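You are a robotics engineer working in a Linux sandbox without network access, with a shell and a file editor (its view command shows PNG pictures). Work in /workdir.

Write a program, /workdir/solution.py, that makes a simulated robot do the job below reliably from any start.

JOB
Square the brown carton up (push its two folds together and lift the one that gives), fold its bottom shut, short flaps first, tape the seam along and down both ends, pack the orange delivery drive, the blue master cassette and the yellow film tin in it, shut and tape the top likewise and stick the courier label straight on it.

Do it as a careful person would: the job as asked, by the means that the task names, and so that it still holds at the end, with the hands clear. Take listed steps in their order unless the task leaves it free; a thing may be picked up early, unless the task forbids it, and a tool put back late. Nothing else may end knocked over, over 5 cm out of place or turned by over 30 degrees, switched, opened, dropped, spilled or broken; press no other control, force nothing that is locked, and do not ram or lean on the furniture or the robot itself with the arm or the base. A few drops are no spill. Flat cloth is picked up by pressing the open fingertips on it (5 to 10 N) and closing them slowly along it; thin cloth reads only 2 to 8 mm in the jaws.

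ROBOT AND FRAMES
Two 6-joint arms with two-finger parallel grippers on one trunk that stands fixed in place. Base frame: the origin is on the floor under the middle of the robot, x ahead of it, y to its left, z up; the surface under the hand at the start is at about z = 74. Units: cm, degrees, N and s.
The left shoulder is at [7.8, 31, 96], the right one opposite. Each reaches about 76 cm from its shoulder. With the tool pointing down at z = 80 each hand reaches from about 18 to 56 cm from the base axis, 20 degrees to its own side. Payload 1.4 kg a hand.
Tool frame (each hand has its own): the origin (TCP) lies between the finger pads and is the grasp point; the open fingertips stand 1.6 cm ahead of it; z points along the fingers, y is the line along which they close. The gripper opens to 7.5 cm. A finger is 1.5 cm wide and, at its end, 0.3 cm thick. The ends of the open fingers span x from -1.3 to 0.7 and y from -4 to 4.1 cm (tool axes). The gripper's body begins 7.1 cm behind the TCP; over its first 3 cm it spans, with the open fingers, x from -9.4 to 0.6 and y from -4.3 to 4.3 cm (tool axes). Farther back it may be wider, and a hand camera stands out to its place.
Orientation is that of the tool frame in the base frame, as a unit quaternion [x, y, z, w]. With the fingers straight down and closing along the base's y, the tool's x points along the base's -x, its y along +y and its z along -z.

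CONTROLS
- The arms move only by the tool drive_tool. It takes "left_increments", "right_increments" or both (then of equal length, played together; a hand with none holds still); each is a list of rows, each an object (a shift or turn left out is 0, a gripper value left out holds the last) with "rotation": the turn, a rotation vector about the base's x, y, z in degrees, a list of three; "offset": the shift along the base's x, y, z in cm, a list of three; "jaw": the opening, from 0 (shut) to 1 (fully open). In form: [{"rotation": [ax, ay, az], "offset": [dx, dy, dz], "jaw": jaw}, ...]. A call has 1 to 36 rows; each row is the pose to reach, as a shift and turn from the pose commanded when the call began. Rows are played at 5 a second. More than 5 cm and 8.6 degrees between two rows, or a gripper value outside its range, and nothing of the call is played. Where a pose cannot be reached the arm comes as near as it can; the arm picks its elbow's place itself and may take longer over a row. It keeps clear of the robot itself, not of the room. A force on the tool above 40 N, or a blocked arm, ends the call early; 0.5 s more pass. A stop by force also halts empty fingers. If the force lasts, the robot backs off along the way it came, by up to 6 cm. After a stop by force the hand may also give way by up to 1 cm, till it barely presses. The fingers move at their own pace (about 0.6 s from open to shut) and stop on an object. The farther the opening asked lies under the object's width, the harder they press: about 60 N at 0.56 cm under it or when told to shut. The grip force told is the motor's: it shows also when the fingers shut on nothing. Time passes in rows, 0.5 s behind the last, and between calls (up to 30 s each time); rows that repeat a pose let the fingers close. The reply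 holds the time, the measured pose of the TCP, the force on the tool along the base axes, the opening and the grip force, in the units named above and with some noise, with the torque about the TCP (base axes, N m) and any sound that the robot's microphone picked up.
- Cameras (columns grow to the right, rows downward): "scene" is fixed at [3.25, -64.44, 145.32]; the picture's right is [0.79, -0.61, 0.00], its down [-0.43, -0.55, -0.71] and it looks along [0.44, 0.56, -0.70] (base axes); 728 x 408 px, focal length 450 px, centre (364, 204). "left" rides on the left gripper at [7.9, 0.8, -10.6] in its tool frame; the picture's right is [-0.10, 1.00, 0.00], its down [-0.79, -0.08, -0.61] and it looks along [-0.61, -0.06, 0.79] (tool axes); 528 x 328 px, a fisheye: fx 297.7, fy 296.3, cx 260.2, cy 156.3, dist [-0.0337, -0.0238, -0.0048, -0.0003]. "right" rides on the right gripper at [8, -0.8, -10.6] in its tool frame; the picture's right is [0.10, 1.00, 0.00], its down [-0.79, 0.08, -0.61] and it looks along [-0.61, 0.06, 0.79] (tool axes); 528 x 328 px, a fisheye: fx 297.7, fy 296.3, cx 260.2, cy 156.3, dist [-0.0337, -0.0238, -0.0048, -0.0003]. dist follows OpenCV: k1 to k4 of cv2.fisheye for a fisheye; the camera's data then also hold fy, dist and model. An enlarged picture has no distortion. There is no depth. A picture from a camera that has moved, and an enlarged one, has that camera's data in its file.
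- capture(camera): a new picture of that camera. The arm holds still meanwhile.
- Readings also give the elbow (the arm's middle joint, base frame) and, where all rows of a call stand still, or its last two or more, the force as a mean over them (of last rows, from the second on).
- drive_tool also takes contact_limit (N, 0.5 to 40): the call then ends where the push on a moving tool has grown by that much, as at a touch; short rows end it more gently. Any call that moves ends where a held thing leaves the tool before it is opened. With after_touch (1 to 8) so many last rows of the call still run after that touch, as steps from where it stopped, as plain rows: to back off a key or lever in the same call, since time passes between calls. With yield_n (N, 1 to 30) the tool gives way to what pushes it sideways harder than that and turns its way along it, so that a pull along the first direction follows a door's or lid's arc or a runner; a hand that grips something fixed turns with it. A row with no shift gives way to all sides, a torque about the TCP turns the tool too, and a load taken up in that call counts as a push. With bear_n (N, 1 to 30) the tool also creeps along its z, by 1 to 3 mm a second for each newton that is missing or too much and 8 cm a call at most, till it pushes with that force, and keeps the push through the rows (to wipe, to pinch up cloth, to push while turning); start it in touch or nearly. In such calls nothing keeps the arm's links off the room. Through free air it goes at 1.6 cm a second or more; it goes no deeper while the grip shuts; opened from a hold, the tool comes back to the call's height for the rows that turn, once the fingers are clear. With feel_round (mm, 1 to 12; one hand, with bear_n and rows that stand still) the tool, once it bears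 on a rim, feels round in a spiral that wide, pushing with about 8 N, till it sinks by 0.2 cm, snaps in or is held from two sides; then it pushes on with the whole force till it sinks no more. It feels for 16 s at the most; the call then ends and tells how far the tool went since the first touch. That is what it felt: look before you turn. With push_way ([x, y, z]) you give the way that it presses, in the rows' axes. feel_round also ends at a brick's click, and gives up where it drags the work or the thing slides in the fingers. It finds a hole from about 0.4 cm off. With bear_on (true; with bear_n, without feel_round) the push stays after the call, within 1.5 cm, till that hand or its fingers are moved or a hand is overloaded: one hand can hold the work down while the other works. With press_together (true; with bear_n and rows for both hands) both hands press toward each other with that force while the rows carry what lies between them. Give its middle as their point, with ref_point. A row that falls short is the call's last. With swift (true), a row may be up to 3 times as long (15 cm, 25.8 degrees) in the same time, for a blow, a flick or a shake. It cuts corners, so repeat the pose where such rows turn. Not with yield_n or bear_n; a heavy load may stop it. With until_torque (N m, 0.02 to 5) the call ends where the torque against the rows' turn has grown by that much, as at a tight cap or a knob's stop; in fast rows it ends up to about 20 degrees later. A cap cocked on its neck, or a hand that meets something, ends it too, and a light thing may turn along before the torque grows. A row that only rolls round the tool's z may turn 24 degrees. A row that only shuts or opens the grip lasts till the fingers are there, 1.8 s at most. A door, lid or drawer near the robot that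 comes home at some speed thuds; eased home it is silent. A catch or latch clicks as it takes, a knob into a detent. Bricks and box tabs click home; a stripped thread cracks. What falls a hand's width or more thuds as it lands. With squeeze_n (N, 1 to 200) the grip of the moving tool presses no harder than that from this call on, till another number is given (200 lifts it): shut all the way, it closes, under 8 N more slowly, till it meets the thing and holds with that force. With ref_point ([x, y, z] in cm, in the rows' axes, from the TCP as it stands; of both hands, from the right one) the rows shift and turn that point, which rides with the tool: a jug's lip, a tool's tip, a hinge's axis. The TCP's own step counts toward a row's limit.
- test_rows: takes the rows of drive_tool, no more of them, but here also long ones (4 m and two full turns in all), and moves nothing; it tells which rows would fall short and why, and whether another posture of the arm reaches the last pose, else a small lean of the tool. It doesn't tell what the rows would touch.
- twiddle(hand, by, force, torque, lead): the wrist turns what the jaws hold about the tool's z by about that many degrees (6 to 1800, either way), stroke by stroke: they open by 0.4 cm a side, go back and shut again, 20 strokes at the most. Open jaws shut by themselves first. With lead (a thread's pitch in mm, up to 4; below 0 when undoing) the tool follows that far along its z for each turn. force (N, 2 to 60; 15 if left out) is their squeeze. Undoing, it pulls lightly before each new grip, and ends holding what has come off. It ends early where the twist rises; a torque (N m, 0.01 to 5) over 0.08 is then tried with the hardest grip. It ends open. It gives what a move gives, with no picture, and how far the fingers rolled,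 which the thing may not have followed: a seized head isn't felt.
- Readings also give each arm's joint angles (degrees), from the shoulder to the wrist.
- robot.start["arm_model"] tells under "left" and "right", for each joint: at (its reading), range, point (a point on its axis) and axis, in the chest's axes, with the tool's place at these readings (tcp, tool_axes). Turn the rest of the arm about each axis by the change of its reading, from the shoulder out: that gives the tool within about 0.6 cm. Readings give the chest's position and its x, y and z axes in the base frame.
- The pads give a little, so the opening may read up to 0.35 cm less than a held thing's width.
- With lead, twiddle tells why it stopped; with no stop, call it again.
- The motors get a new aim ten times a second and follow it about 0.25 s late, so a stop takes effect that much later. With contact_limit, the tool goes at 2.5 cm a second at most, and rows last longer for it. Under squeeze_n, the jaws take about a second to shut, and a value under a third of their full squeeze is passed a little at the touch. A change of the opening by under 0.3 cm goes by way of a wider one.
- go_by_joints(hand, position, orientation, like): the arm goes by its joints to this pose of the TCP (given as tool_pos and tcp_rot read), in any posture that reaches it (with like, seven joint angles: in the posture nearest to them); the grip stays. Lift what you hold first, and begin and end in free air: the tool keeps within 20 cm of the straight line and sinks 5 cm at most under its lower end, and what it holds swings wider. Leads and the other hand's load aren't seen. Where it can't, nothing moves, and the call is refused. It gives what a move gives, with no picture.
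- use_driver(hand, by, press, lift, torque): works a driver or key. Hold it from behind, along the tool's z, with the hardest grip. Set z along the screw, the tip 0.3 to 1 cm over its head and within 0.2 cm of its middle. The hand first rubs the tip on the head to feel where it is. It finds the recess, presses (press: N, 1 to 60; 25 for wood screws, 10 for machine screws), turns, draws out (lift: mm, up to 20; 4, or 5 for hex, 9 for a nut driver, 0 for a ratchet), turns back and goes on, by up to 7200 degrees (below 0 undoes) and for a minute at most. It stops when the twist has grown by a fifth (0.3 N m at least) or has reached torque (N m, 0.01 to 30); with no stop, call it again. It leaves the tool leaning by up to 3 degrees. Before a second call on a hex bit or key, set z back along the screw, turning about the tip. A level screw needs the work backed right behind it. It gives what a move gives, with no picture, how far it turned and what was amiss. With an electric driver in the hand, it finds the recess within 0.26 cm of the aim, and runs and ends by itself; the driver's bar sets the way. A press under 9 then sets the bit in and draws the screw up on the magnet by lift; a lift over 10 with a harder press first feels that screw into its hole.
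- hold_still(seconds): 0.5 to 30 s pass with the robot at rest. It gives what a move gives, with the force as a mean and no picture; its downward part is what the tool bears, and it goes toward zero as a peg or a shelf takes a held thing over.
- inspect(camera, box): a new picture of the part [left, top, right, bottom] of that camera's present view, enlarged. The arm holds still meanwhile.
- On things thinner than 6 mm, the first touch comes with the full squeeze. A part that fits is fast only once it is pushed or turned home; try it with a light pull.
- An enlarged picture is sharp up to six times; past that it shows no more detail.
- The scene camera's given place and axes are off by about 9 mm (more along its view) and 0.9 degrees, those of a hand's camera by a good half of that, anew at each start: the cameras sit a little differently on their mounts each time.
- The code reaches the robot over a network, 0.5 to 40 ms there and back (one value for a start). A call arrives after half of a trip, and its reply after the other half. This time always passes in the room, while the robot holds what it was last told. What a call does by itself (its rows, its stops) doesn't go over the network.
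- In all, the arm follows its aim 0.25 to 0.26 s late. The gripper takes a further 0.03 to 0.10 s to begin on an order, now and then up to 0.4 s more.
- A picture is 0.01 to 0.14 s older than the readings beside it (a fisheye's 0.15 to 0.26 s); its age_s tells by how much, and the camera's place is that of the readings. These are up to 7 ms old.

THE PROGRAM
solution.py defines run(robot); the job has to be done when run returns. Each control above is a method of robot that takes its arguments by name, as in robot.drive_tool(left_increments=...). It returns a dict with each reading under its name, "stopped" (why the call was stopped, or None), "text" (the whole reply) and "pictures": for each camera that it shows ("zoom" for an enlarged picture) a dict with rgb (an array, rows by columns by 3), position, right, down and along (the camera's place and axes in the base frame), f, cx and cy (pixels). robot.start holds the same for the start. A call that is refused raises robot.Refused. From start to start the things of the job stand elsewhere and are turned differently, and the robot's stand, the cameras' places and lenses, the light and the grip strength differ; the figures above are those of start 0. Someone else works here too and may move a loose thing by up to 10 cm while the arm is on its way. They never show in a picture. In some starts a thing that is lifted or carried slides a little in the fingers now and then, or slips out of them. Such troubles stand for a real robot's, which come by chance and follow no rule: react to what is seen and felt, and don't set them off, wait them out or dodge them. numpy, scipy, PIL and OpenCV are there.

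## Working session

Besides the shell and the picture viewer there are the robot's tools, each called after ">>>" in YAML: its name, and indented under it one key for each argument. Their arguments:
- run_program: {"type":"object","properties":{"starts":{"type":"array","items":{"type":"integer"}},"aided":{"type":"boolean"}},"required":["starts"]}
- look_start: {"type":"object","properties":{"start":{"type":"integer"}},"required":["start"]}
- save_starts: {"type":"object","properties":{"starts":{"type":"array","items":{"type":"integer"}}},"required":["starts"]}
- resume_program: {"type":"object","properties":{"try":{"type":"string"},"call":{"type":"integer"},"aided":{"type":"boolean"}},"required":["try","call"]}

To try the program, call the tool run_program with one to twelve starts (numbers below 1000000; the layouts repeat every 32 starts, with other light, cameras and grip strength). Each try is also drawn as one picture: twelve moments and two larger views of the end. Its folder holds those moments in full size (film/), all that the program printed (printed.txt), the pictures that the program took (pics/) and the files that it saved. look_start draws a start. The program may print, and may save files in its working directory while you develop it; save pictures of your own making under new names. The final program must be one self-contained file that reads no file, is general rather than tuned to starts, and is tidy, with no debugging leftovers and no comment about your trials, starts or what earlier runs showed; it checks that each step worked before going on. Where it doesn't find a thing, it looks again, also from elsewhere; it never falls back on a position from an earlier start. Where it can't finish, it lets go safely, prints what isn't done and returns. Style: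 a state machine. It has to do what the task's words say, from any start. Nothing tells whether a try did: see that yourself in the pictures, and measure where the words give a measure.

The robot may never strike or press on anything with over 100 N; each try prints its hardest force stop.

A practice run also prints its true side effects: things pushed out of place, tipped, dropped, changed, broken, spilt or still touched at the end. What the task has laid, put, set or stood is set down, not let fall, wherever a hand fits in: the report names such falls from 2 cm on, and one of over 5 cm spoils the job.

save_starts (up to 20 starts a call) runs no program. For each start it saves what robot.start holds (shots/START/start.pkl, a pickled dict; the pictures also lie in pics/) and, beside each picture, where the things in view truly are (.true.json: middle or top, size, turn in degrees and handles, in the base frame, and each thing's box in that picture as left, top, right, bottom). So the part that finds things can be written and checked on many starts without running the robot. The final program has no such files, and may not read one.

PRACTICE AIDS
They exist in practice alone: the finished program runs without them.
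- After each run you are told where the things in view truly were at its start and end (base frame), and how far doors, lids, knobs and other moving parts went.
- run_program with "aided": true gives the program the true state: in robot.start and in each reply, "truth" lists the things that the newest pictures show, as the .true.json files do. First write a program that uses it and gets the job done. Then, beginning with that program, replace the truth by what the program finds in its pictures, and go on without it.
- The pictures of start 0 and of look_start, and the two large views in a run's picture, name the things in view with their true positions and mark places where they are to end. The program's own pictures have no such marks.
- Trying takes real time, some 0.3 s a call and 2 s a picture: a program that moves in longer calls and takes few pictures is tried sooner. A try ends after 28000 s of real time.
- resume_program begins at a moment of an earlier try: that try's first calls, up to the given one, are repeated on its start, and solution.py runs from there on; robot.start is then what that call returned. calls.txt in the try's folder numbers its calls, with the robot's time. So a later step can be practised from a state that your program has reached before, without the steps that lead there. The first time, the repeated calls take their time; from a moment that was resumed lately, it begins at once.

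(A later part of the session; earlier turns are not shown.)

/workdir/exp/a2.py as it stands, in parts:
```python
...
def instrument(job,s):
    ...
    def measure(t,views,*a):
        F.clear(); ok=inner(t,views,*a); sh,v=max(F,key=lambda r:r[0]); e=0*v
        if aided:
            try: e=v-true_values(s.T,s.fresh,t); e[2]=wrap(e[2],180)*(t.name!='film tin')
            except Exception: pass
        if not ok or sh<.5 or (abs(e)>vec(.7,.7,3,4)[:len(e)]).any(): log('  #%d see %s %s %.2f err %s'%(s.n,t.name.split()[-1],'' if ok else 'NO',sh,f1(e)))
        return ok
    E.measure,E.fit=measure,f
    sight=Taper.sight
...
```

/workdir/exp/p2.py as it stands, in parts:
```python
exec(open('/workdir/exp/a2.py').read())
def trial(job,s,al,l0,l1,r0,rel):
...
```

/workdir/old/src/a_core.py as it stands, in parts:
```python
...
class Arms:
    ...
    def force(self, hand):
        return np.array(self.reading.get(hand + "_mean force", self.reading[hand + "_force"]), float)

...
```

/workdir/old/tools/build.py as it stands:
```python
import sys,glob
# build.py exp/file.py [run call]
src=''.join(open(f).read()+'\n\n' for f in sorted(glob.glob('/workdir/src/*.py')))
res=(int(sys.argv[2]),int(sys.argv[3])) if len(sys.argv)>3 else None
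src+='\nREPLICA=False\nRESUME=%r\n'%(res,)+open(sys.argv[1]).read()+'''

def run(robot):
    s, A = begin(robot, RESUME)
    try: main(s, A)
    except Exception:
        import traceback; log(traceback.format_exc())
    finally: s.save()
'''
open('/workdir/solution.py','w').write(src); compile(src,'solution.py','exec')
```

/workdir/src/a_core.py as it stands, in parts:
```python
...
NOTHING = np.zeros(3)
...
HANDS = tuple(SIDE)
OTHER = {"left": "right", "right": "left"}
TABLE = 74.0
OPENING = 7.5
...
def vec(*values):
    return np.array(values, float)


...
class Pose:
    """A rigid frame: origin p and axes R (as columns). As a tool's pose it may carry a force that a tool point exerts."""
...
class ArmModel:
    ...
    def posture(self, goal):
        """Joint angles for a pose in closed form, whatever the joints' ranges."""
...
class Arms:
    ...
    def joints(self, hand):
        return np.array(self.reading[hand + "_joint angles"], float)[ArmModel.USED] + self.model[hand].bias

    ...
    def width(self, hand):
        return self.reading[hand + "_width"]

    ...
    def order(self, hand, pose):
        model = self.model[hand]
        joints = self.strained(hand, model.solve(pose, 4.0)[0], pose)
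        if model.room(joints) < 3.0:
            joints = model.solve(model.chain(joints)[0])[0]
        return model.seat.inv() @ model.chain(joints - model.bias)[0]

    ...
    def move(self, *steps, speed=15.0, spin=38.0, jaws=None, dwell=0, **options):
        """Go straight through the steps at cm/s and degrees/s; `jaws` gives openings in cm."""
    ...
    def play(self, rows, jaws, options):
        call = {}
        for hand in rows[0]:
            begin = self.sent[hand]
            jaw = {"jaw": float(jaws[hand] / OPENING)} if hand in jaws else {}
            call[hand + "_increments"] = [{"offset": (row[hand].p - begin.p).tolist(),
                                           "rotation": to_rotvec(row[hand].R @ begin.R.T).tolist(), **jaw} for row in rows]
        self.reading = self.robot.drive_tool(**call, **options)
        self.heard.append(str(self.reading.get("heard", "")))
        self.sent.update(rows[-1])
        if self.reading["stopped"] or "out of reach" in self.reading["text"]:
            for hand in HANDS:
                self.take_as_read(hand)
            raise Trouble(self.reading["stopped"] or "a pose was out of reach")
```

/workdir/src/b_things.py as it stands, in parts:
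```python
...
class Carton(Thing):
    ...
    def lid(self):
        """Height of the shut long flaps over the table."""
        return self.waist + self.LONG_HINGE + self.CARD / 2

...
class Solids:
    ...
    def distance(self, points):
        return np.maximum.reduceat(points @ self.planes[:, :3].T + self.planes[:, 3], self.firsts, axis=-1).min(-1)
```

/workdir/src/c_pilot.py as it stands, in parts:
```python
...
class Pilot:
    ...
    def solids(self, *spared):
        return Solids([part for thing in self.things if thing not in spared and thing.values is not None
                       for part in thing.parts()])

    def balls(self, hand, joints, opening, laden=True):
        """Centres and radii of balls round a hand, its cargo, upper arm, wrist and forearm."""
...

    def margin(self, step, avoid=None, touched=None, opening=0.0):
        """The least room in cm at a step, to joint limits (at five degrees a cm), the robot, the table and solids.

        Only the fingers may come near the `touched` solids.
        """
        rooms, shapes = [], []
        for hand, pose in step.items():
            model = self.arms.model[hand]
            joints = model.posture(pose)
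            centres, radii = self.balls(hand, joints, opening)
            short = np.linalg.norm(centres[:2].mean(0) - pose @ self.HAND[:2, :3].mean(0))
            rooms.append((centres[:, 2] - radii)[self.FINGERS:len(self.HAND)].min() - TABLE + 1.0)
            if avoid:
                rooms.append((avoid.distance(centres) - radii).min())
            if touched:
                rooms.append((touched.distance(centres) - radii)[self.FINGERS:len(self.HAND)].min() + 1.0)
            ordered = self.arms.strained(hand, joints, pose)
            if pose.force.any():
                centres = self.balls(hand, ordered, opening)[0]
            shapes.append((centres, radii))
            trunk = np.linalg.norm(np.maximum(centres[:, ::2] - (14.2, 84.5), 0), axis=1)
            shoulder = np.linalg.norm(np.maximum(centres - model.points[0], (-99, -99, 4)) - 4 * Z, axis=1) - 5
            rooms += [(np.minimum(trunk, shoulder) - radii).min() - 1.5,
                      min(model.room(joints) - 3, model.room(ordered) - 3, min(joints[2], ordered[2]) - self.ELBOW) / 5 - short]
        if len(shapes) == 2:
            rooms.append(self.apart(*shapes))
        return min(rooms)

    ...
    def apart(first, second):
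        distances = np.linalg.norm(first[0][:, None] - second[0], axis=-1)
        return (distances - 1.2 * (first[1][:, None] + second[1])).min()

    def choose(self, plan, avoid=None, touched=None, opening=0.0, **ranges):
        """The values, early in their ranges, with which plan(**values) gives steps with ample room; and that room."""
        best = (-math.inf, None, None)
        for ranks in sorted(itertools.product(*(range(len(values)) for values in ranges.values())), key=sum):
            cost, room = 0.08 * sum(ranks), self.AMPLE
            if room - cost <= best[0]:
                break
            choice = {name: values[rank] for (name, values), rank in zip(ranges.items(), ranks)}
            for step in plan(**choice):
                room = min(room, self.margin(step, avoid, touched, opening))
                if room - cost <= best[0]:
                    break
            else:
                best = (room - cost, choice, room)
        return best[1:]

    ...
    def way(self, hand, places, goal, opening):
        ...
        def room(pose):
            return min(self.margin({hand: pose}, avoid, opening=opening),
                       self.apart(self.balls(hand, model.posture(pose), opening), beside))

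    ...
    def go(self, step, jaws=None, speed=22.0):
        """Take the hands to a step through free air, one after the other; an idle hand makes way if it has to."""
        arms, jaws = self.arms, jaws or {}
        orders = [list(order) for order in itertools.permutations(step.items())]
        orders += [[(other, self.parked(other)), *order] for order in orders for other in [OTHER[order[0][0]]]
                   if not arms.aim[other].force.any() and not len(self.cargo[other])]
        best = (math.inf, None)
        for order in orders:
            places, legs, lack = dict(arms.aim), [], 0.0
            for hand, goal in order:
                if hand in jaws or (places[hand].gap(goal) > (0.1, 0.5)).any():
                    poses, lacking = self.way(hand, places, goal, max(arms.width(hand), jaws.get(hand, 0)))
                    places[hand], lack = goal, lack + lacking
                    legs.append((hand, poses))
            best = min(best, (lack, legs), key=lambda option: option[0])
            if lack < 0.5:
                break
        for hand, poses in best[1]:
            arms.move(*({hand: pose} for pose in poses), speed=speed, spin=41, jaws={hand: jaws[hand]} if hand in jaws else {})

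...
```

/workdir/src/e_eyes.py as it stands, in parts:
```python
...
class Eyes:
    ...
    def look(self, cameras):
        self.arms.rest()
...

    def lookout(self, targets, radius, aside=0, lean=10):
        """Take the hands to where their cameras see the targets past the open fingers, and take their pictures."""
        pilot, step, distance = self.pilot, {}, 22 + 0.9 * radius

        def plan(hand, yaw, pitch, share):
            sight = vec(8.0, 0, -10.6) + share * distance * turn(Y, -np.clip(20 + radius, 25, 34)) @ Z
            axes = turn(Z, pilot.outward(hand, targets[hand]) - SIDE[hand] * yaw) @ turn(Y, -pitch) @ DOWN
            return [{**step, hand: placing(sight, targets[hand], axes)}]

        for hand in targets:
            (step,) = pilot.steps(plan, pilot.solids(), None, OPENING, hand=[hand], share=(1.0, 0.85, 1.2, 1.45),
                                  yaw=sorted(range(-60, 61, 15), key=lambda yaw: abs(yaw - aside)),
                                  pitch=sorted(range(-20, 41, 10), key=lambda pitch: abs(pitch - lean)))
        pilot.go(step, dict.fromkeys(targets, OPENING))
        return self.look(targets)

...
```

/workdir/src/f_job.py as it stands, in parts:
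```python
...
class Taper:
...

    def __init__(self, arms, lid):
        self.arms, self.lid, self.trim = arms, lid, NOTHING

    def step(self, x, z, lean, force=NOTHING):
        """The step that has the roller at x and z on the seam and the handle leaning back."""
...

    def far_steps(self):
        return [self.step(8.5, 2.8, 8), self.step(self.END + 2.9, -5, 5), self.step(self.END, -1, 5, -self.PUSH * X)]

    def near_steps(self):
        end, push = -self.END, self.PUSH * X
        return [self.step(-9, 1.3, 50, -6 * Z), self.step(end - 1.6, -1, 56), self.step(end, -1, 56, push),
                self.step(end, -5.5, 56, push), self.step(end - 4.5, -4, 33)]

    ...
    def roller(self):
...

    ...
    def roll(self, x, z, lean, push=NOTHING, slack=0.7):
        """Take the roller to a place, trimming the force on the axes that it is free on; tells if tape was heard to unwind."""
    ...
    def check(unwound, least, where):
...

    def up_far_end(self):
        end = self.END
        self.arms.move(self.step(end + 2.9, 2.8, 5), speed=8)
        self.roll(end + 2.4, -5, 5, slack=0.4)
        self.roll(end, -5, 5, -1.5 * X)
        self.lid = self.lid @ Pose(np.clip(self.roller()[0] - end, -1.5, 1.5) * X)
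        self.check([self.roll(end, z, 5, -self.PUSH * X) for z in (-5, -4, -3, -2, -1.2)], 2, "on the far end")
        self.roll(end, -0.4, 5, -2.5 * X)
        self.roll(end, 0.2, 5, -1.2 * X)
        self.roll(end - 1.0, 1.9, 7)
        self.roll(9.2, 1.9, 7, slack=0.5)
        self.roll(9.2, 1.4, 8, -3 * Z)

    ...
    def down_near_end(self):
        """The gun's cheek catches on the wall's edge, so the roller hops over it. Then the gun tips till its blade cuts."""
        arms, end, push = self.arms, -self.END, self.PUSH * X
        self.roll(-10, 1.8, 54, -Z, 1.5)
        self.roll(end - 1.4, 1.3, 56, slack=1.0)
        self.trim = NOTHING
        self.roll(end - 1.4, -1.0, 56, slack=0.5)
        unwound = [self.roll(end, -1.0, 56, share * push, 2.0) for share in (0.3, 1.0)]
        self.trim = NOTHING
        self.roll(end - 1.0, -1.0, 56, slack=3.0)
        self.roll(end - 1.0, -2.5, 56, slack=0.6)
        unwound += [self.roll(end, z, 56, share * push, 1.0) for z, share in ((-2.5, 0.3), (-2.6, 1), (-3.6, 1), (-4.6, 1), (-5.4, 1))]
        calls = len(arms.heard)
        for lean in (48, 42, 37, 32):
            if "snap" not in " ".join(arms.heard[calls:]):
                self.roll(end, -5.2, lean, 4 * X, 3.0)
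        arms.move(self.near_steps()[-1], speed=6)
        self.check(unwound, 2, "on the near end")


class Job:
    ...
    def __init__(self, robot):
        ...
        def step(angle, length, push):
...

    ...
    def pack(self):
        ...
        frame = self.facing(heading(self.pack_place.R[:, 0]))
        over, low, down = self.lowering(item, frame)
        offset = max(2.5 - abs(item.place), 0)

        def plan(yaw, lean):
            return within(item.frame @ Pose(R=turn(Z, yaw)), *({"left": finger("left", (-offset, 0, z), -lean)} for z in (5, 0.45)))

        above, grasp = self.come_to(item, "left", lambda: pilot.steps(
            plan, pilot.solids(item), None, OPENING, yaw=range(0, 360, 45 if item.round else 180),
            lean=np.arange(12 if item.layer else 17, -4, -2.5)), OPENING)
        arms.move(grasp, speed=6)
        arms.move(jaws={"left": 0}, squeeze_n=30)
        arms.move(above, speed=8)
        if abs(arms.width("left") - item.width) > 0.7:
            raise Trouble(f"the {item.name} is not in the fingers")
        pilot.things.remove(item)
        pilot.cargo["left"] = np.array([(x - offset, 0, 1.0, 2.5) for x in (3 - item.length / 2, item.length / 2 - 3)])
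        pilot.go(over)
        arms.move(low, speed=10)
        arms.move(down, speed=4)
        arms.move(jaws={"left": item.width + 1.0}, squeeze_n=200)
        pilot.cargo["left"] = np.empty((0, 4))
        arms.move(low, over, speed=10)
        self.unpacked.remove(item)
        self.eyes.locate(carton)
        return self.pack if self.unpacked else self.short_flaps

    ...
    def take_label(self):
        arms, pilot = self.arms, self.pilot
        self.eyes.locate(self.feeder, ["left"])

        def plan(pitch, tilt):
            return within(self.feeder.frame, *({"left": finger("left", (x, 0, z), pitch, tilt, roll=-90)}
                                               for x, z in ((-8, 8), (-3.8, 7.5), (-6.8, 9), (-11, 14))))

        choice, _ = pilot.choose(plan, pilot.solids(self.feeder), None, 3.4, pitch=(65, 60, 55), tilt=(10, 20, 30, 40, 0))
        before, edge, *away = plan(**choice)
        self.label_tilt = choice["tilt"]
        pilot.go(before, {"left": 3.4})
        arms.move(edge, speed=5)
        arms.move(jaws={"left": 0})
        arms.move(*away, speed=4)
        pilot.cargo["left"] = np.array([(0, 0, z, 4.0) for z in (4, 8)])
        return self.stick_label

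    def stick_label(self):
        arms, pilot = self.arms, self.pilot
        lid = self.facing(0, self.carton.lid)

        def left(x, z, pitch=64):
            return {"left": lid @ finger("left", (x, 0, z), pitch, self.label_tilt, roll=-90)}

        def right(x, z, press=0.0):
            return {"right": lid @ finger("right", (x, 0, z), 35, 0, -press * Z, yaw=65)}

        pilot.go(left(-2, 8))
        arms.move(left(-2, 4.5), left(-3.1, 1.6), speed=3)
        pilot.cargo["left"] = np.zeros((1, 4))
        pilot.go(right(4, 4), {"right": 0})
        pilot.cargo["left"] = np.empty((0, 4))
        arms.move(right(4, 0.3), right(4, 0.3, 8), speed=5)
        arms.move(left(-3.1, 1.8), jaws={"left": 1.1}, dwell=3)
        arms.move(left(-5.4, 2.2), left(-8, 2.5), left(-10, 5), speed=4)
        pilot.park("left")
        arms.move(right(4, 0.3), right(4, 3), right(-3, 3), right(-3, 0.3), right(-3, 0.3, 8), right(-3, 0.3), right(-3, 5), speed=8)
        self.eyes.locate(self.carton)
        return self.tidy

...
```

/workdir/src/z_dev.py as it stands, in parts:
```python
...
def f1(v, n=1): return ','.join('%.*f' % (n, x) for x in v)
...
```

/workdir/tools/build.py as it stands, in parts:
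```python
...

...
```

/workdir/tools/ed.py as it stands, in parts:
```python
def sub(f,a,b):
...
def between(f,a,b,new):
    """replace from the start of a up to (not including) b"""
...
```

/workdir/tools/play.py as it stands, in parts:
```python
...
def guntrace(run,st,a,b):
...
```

```bash
cd /workdir; cat tools/play.py tools/ed.py tools/mont.py
```

```text
exec(open('/workdir/tools/lib.py').read())
class Play:
    """A recorded run: views by call number."""
    def __init__(s,run,st):
        s.key=(run,st); s.rec=load_rec(s.key); s.start=dict(s.rec[0]['reply']); d=rundir(s.key)
        s.start['pictures']={c:dict(p,rgb=cv2.imread(next(f for f in (d+'/my/000_%s.png'%c,'/workdir/shots/%d/pics/000_%s.png'%(st,c)) if os.path.exists(f)))[:,:,::-1].copy()) for c,p in s.start['pictures'].items()}
        s.job=Job(s); s.E=s.job.eyes; s.A=s.job.arms; s.first=[s.E.view(c,p) for c,p in s.start['pictures'].items()]
        s.shots=[k for k,r in s.rec.items() if r['name'] in('capture','inspect')]; s.at=0
    def view(s,k):
        s.A.reading=next(s.rec[j]['reply'] for j in range(k,-1,-1) if j in s.rec and 'left_tool_pos' in s.rec[j]['reply'])
        return s.E.view(s.rec[k]['args']['camera'],load_pic(s.key,k,s.rec))
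    def truth(s,thing,k=9999):
        T=truth_upto(s.rec,k); T['label0']=next(truth_of(r)['courier label'] for r in s.rec.values() if 'courier label' in truth_of(r))
        return true_values(T,set(truth_of(s.rec[k])) if k in s.rec else T,thing)
    def state(s,k):
        s.exact=True; return restore(s.job,next(s.rec[j]['state'] for j in range(k,-1,-1) if j in s.rec and 'state' in s.rec[j]))
    def feed(s):
        def look(cams):
            out=[s.view(k) for k in s.shots[s.at:s.at+len(cams)]]; s.at+=len(cams); return out
        s.E.look=look; s.job.pilot.go=lambda *a,**k:None
def show(s,parts,txt='',size=200):
    V=s.view; im=V.rgb[:,:,::-1].copy(); im[V.seen==0]//=2; k=size/im.shape[0]; im=cv2.resize(im,None,fx=k,fy=k,interpolation=cv2.INTER_AREA)
    for (_,ch),col in zip(s.patches,((0,255,0),(255,0,255))):
        m=cv2.resize(s.silhouette(parts,ch,s.shift)[0],im.shape[1::-1]); cv2.drawContours(im,cv2.findContours(m,cv2.RETR_LIST,cv2.CHAIN_APPROX_NONE)[0],-1,col,1)
    cv2.putText(im,txt,(2,12),0,.45,(0,255,255)); return im
KEEP=[]; _refine=refine
def refine(sightings,shape,*a,**k):
    r=_refine(sightings,shape,*a,**k); KEEP.append((sightings,shape(r[0]),r[1])); return r
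def trace(run,st,a,b,k0=None):
    P=Play(run,st); P.state(k0 or b); P.T={}
    for k in range(a,b+1):
        r=P.rec.get(k)
        if not r or r['name']!='drive_tool': continue
        P.A.reading=r['reply']; P.n=k; P.T=truth_upto(P.rec,k); P.fresh=set(truth_of(r)); y=r['reply']
        print('#%d n%d'%(k,max(len(r['args'].get(h+'_increments',[])) for h in HANDS)),*['%s %s F%s'%(h[0],f1(P.A.tip(h)-74*Z),f1(y[h+'_force'],0)) for h in HANDS],Spy.carton(P),y.get('heard') or '')
def guntrace(run,st,a,b):
    P=Play(run,st); P.state(b)
    for k in range(a,b+1):
        r=P.rec.get(k)
        if not r or r['name']!='drive_tool' or 'red tape gun' not in truth_of(r): continue
        A=P.A; A.reading=r['reply']; T=truth_upto(P.rec,k); g=T['red tape gun']; c=np.array(g['centre']); E=A.pose('right')@Gun.TAPING_HOLD.inv()
        B,_=true_box(T); B=Pose(B.p+4.98*Z,turn(Z,wrap(heading(B.R[:,0])-30,180)+30)); d=E.R.T@(c-g['handles'][0])
        R=Rotation.align_vectors([unit(c-g['handles'][0])],[E.R@unit(vec(9.35,1.75,0))])[0].as_matrix()@E.R
        print('#%d'%k,'read',f1(B.inv()@(E@Gun.ROLLER)),'true',f1(B.inv()@(c+R@vec(14.1,-5,0))),'handle',f1(E.inv()@g['handles'][0]),'dir %.1f %.1f'%(heading(d)-10.6,heading(d[::2])),'w%.2f'%A.width('right'),'g%.0f'%r['reply']['right_grip_force'],r['reply'].get('heard') or '')
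def sub(f,a,b):
    f=__import__('glob').glob('/workdir/src/%s_*.py'%f)[0] if len(f)==1 else f
    s=open(f).read(); assert s.count(a)==1,(f,a[:60],s.count(a)); open(f,'w').write(s.replace(a,b))
def between(f,a,b,new):
    """replace from the start of a up to (not including) b"""
    f=__import__('glob').glob('/workdir/src/%s_*.py'%f)[0] if len(f)==1 else f
    s=open(f).read(); assert s.count(a)==1,(f,a,s.count(a)); i=s.index(a); j=s.index(b,i+len(a)) if b else len(s); open(f,'w').write(s[:i]+new+s[j:])
import sys,cv2,numpy as np
def mont(files,out,cols=2,scale=1.0,crop=None,label=True):
    ims=[]
    for f in files:
        im=cv2.imread(f) if isinstance(f,str) else f
        if crop: im=im[crop[1]:crop[3],crop[0]:crop[2]]
        im=cv2.resize(im,None,fx=scale,fy=scale,interpolation=cv2.INTER_CUBIC if scale>1 else cv2.INTER_AREA)
        if label and isinstance(f,str): cv2.putText(im,f[-28:],(3,12),0,0.4,(0,255,255),1)
        ims.append(im)
    h=max(i.shape[0] for i in ims);w=max(i.shape[1] for i in ims)
    rows=(len(ims)+cols-1)//cols
    M=np.zeros((rows*h,cols*w,3),np.uint8)
    for k,i in enumerate(ims):
        M[k//cols*h:k//cols*h+i.shape[0],k%cols*w:k%cols*w+i.shape[1]]=i
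    cv2.imwrite(out,M)
if __name__=='__main__':
    import argparse
    a=argparse.ArgumentParser();a.add_argument('out');a.add_argument('files',nargs='+');a.add_argument('-c',type=int,default=2);a.add_argument('-s',type=float,default=1);a.add_argument('--crop',type=int,nargs=4)
    a=a.parse_args();mont(a.files,a.out,a.c,a.s,a.crop)
```

```bash
cd /workdir && cat > tmp/g.py <<'E'
exec(open('/workdir/tools/play.py').read())
guntrace(67,2,410,473)
E
python3 tmp/g.py | cut -d' ' -f1-5,13-
```

```text
#410 read 11.6,0.9,7.0 true 10.8,0.6,7.0 
#411 read 9.3,0.7,2.3 true 8.6,0.2,2.3 
#414 read 15.6,1.1,2.9 true 14.5,1.0,3.0 
#415 read 14.7,0.9,-5.6 true 13.8,0.5,-5.6 
#416 read 12.2,0.6,-5.2 true 11.7,0.1,-5.3 
#417 read 11.4,0.5,-5.4 true 11.7,0.2,-5.3 rip
#418 read 11.3,0.7,-4.8 true 11.7,0.2,-4.7 snap, rip
#419 read 11.3,0.7,-3.7 true 11.4,0.3,-3.6 
#420 read 11.3,0.6,-2.6 true 11.6,0.4,-2.5 
#421 read 11.3,0.7,-1.8 true 11.6,0.4,-1.7 rip
#422 read 11.9,0.8,-0.8 true 11.6,0.4,-0.9 
#423 read 12.1,0.7,-0.2 true 11.6,0.4,-0.2 
#424 read 11.9,0.6,1.5 true 11.4,0.2,1.4 
#425 read 9.8,0.8,1.7 true 9.3,0.4,1.8 
#426 read 9.8,0.7,1.2 true 9.2,0.4,1.2 rip
#427 read 9.7,0.6,1.0 true 9.1,0.5,1.2 
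#428 read 9.4,0.7,1.0 true 9.0,0.4,1.3 
#429 read 8.7,0.7,1.0 true 8.2,0.6,1.2 rip
#430 read 6.3,0.6,1.0 true 6.0,0.4,1.2 
#431 read 5.6,0.7,1.1 true 5.3,0.6,1.2 rip
#432 read 5.6,0.7,1.1 true 5.1,0.6,1.2 
#433 read 5.6,0.7,1.1 true 5.3,0.6,1.2 
#434 read 3.7,0.7,1.1 true 3.3,0.5,1.2 rip
#435 read 1.8,0.8,1.1 true 1.4,0.5,1.2 rip
#436 read -0.3,1.0,1.2 true -0.7,0.7,1.2 rip
#437 read -2.2,0.7,1.1 true -2.3,0.5,1.2 rip
#438 read -4.9,0.6,1.1 true -4.8,0.4,1.2 rip
#439 read -6.8,0.6,1.2 true -6.8,0.5,1.2 rip
#440 read -8.1,0.5,1.1 true -8.2,0.5,1.1 rip
#441 read -8.1,0.5,1.1 true -8.2,0.4,1.1 
#442 read -9.4,0.5,1.3 true -9.6,0.5,1.3 
#443 read -11.9,0.8,1.6 true -12.1,0.8,1.5 
#444 read -12.3,0.9,-0.8 true -12.4,0.9,-0.8 
#445 read -12.4,0.8,-1.3 true -12.6,0.9,-1.4 
#446 read -11.2,0.4,-1.6 true -11.8,0.6,-1.9 rip
#447 read -10.9,0.3,-1.4 true -11.8,0.4,-1.9 
#448 read -12.0,1.0,-1.2 true -12.4,1.1,-1.5 
#449 read -12.0,0.7,-2.5 true -12.4,0.8,-2.9 
#450 read -11.1,0.4,-2.9 true -11.7,0.6,-3.1 rip
#451 read -10.9,0.3,-2.8 true -11.7,0.6,-3.1 
#452 read -10.9,0.4,-3.7 true -11.7,0.6,-4.0 rip
#453 read -10.9,0.5,-5.1 true -11.8,0.7,-5.5 snap, rip
#454 read -11.0,0.5,-5.8 true -11.7,0.9,-6.1 
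#455 read -11.1,0.5,-6.3 true -11.8,0.5,-6.8 
#456 read -10.9,0.3,-6.0 true -11.8,0.3,-6.4 
#457 read -11.0,0.4,-5.6 true -11.9,0.4,-6.0 snap
#458 read -15.3,1.0,-4.3 true -16.0,0.9,-4.7 
#459 read -15.4,1.0,-4.3 true -16.1,0.8,-4.7 
#460 read -15.5,1.0,-4.3 true -16.1,0.8,-4.7 
#461 read 12.8,-3.5,22.3 true 12.2,-3.8,22.4 
#462 read 39.1,-41.2,0.7 true 38.9,-41.4,0.4 
#463 read 39.1,-41.3,-6.5 true 38.7,-41.2,-6.4 
#464 read 38.9,-41.3,-7.2 true 38.7,-41.3,-7.2 
#465 read 38.9,-41.4,-7.1 true 38.5,-41.3,-7.0 
#466 read 38.8,-41.0,-0.6 true 38.5,-41.3,-7.2 
#467 read 38.8,-41.1,-0.7 true 38.5,-41.3,-7.2 
```

```bash
cd /workdir && cat > tmp/e.py <<'E'
exec(open('/workdir/tools/ed.py').read())
# tape depth
sub('f','''    def __init__(self, arms, lid):
        self.arms, self.lid, self.trim = arms, lid, NOTHING
''','''    def __init__(self, arms, lid):
        self.arms, self.lid, self.trim = arms, lid, NOTHING
        self.low = -5.1 if lid.p[2] > TABLE + 13 else -4.1  # the top's tape ends where the bottom's does
''')
sub('f','self.step(self.END + 2.9, -5, 5)','self.step(self.END + 2.9, self.low, 5)')
sub('f','self.step(end, -5.5, 56, push), self.step(end - 4.5, -4, 33)','self.step(end, self.low, 56, push), self.step(end - 4.5, -4, 33)')
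between('f','''        end = self.END
        self.arms.move(self.step(end + 2.9''','''        self.roll(end, -0.4, 5''','''        end = self.END
        self.arms.move(self.step(end + 2.9, 2.8, 5), speed=8)
        self.roll(end + 2.4, self.low, 5, slack=0.4)
        self.roll(end, self.low, 5, -1.5 * X, 0.45)
        self.lid = self.lid @ Pose(np.clip(self.roller()[0] - end, -1.5, 1.5) * X)
        self.check([self.roll(end, z, 5, -self.PUSH * X) for z in np.linspace(self.low, -1.2, 5)], 2, "on the far end")
''')
between('f','''        unwound += [self.roll(end, z, 56''','''        arms.move(self.near_steps()[-1]''','''        unwound += [self.roll(end, -2.5, 56, 0.3 * push, 1.0)]
        for z in np.linspace(-2.6, self.low - 0.3, 5):
            unwound += [self.roll(end, z, 56, push, 1.0)]
            if self.roller()[2] < self.low + 0.2:
                break
        for lean in (48, 42, 37, 32):
            calls = len(arms.heard)
            self.roll(end, self.low + 0.5, lean, 4 * X, 3.0)
            if " ".join(arms.heard[calls:]).strip().endswith("snap"):
                break
''')
sub('a','self.heard.append(str(self.reading.get("heard", "")))','self.heard.append(str(self.reading.get("heard") or ""))')
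# busy other arm
sub('c','''    def margin(self, step, avoid=None, touched=None, opening=0.0):''','''    def busy(self, hand):
        return self.arms.aim[hand].force.any() or len(self.cargo[hand]) > 0

    def margin(self, step, avoid=None, opening=0.0, beside=None):''')
sub('c','''the table and solids.

        Only the fingers may come near the `touched` solids.
        """
        rooms, shapes = [], []''','''the table and solids.

        `beside` holds the balls of hands that stay where they are.
        """
        rooms, shapes = [], dict(beside or {})''')
sub('c','''            if touched:
                rooms.append((touched.distance(centres) - radii)[self.FINGERS:len(self.HAND)].min() + 1.0)
''','')
sub('c','shapes.append((centres, radii))','shapes[hand] = (centres, radii)')
sub('c','self.apart(*shapes))','self.apart(*shapes.values()))')
sub('c','def choose(self, plan, avoid=None, touched=None, opening=0.0, **ranges):','def choose(self, plan, avoid=None, opening=0.0, **ranges):')
sub('c','''        best = (-math.inf, None, None)
        for ranks''','''        best = (-math.inf, None, None)
        beside = {hand: self.balls(hand, self.arms.joints(hand), self.arms.width(hand)) for hand in HANDS if self.busy(hand)}
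        for ranks''')
sub('c','self.margin(step, avoid, touched, opening)','self.margin(step, avoid, opening, beside)')
sub('c','''            return min(self.margin({hand: pose}, avoid, opening=opening),
                       self.apart(self.balls(hand, model.posture(pose), opening), beside))''','''            return self.margin({hand: pose}, avoid, opening, {other: beside})''')
sub('c','''for other in [OTHER[order[0][0]]]
                   if not arms.aim[other].force.any() and not len(self.cargo[other])]''','''for other in [OTHER[order[0][0]]]
                   if not self.busy(other)]''')
sub('e','pilot.solids(), None, OPENING','pilot.solids(), OPENING')
sub('f','pilot.solids(item), None, OPENING','pilot.solids(item), OPENING')
sub('f','pilot.solids(self.feeder), None, 3.4','pilot.solids(self.feeder), 3.4')
# pictures for the checks
sub('f','''        arms.move(low, over, speed=10)
''','''        arms.move(low, over, speed=10)
        self.eyes.look(["left"])
''')
sub('f','''        pilot.go(left(-2, 8))
''','''        pilot.go(left(-2, 8))
        self.eyes.lookout({"right": lid @ vec(2, 0, 5)}, 7)
''')
sub('exp/a2.py',"        return ok\n","        print(s.n,t.name,'%.2f'%sh,f1(e),file=open('shares.txt','a'))\n        return ok\n")
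E
python3 tmp/e.py && grep -n "None, " src/f_job.py src/e_eyes.py; grep -n "heard" runs/067_start2/log.txt | head -3; python3 - <<'E'
import pickle
r=pickle.load(open('/workdir/runs/067_start2/rec.pkl','rb'))
print({repr(x['reply'].get('heard')) for x in r})
E
python3 tools/build.py exp/a2.py -r=2
```

```text
src/f_job.py:267:        begin, shares = item.frame.p, np.linspace(0, 1, 12)[:, None, None]
5:  #418 heard: snap, rip
9:  #453 heard: snap, rip
10:  #457 heard: snap
{"'snap, rip'", "'snap'", 'None', "'rip'"}
```

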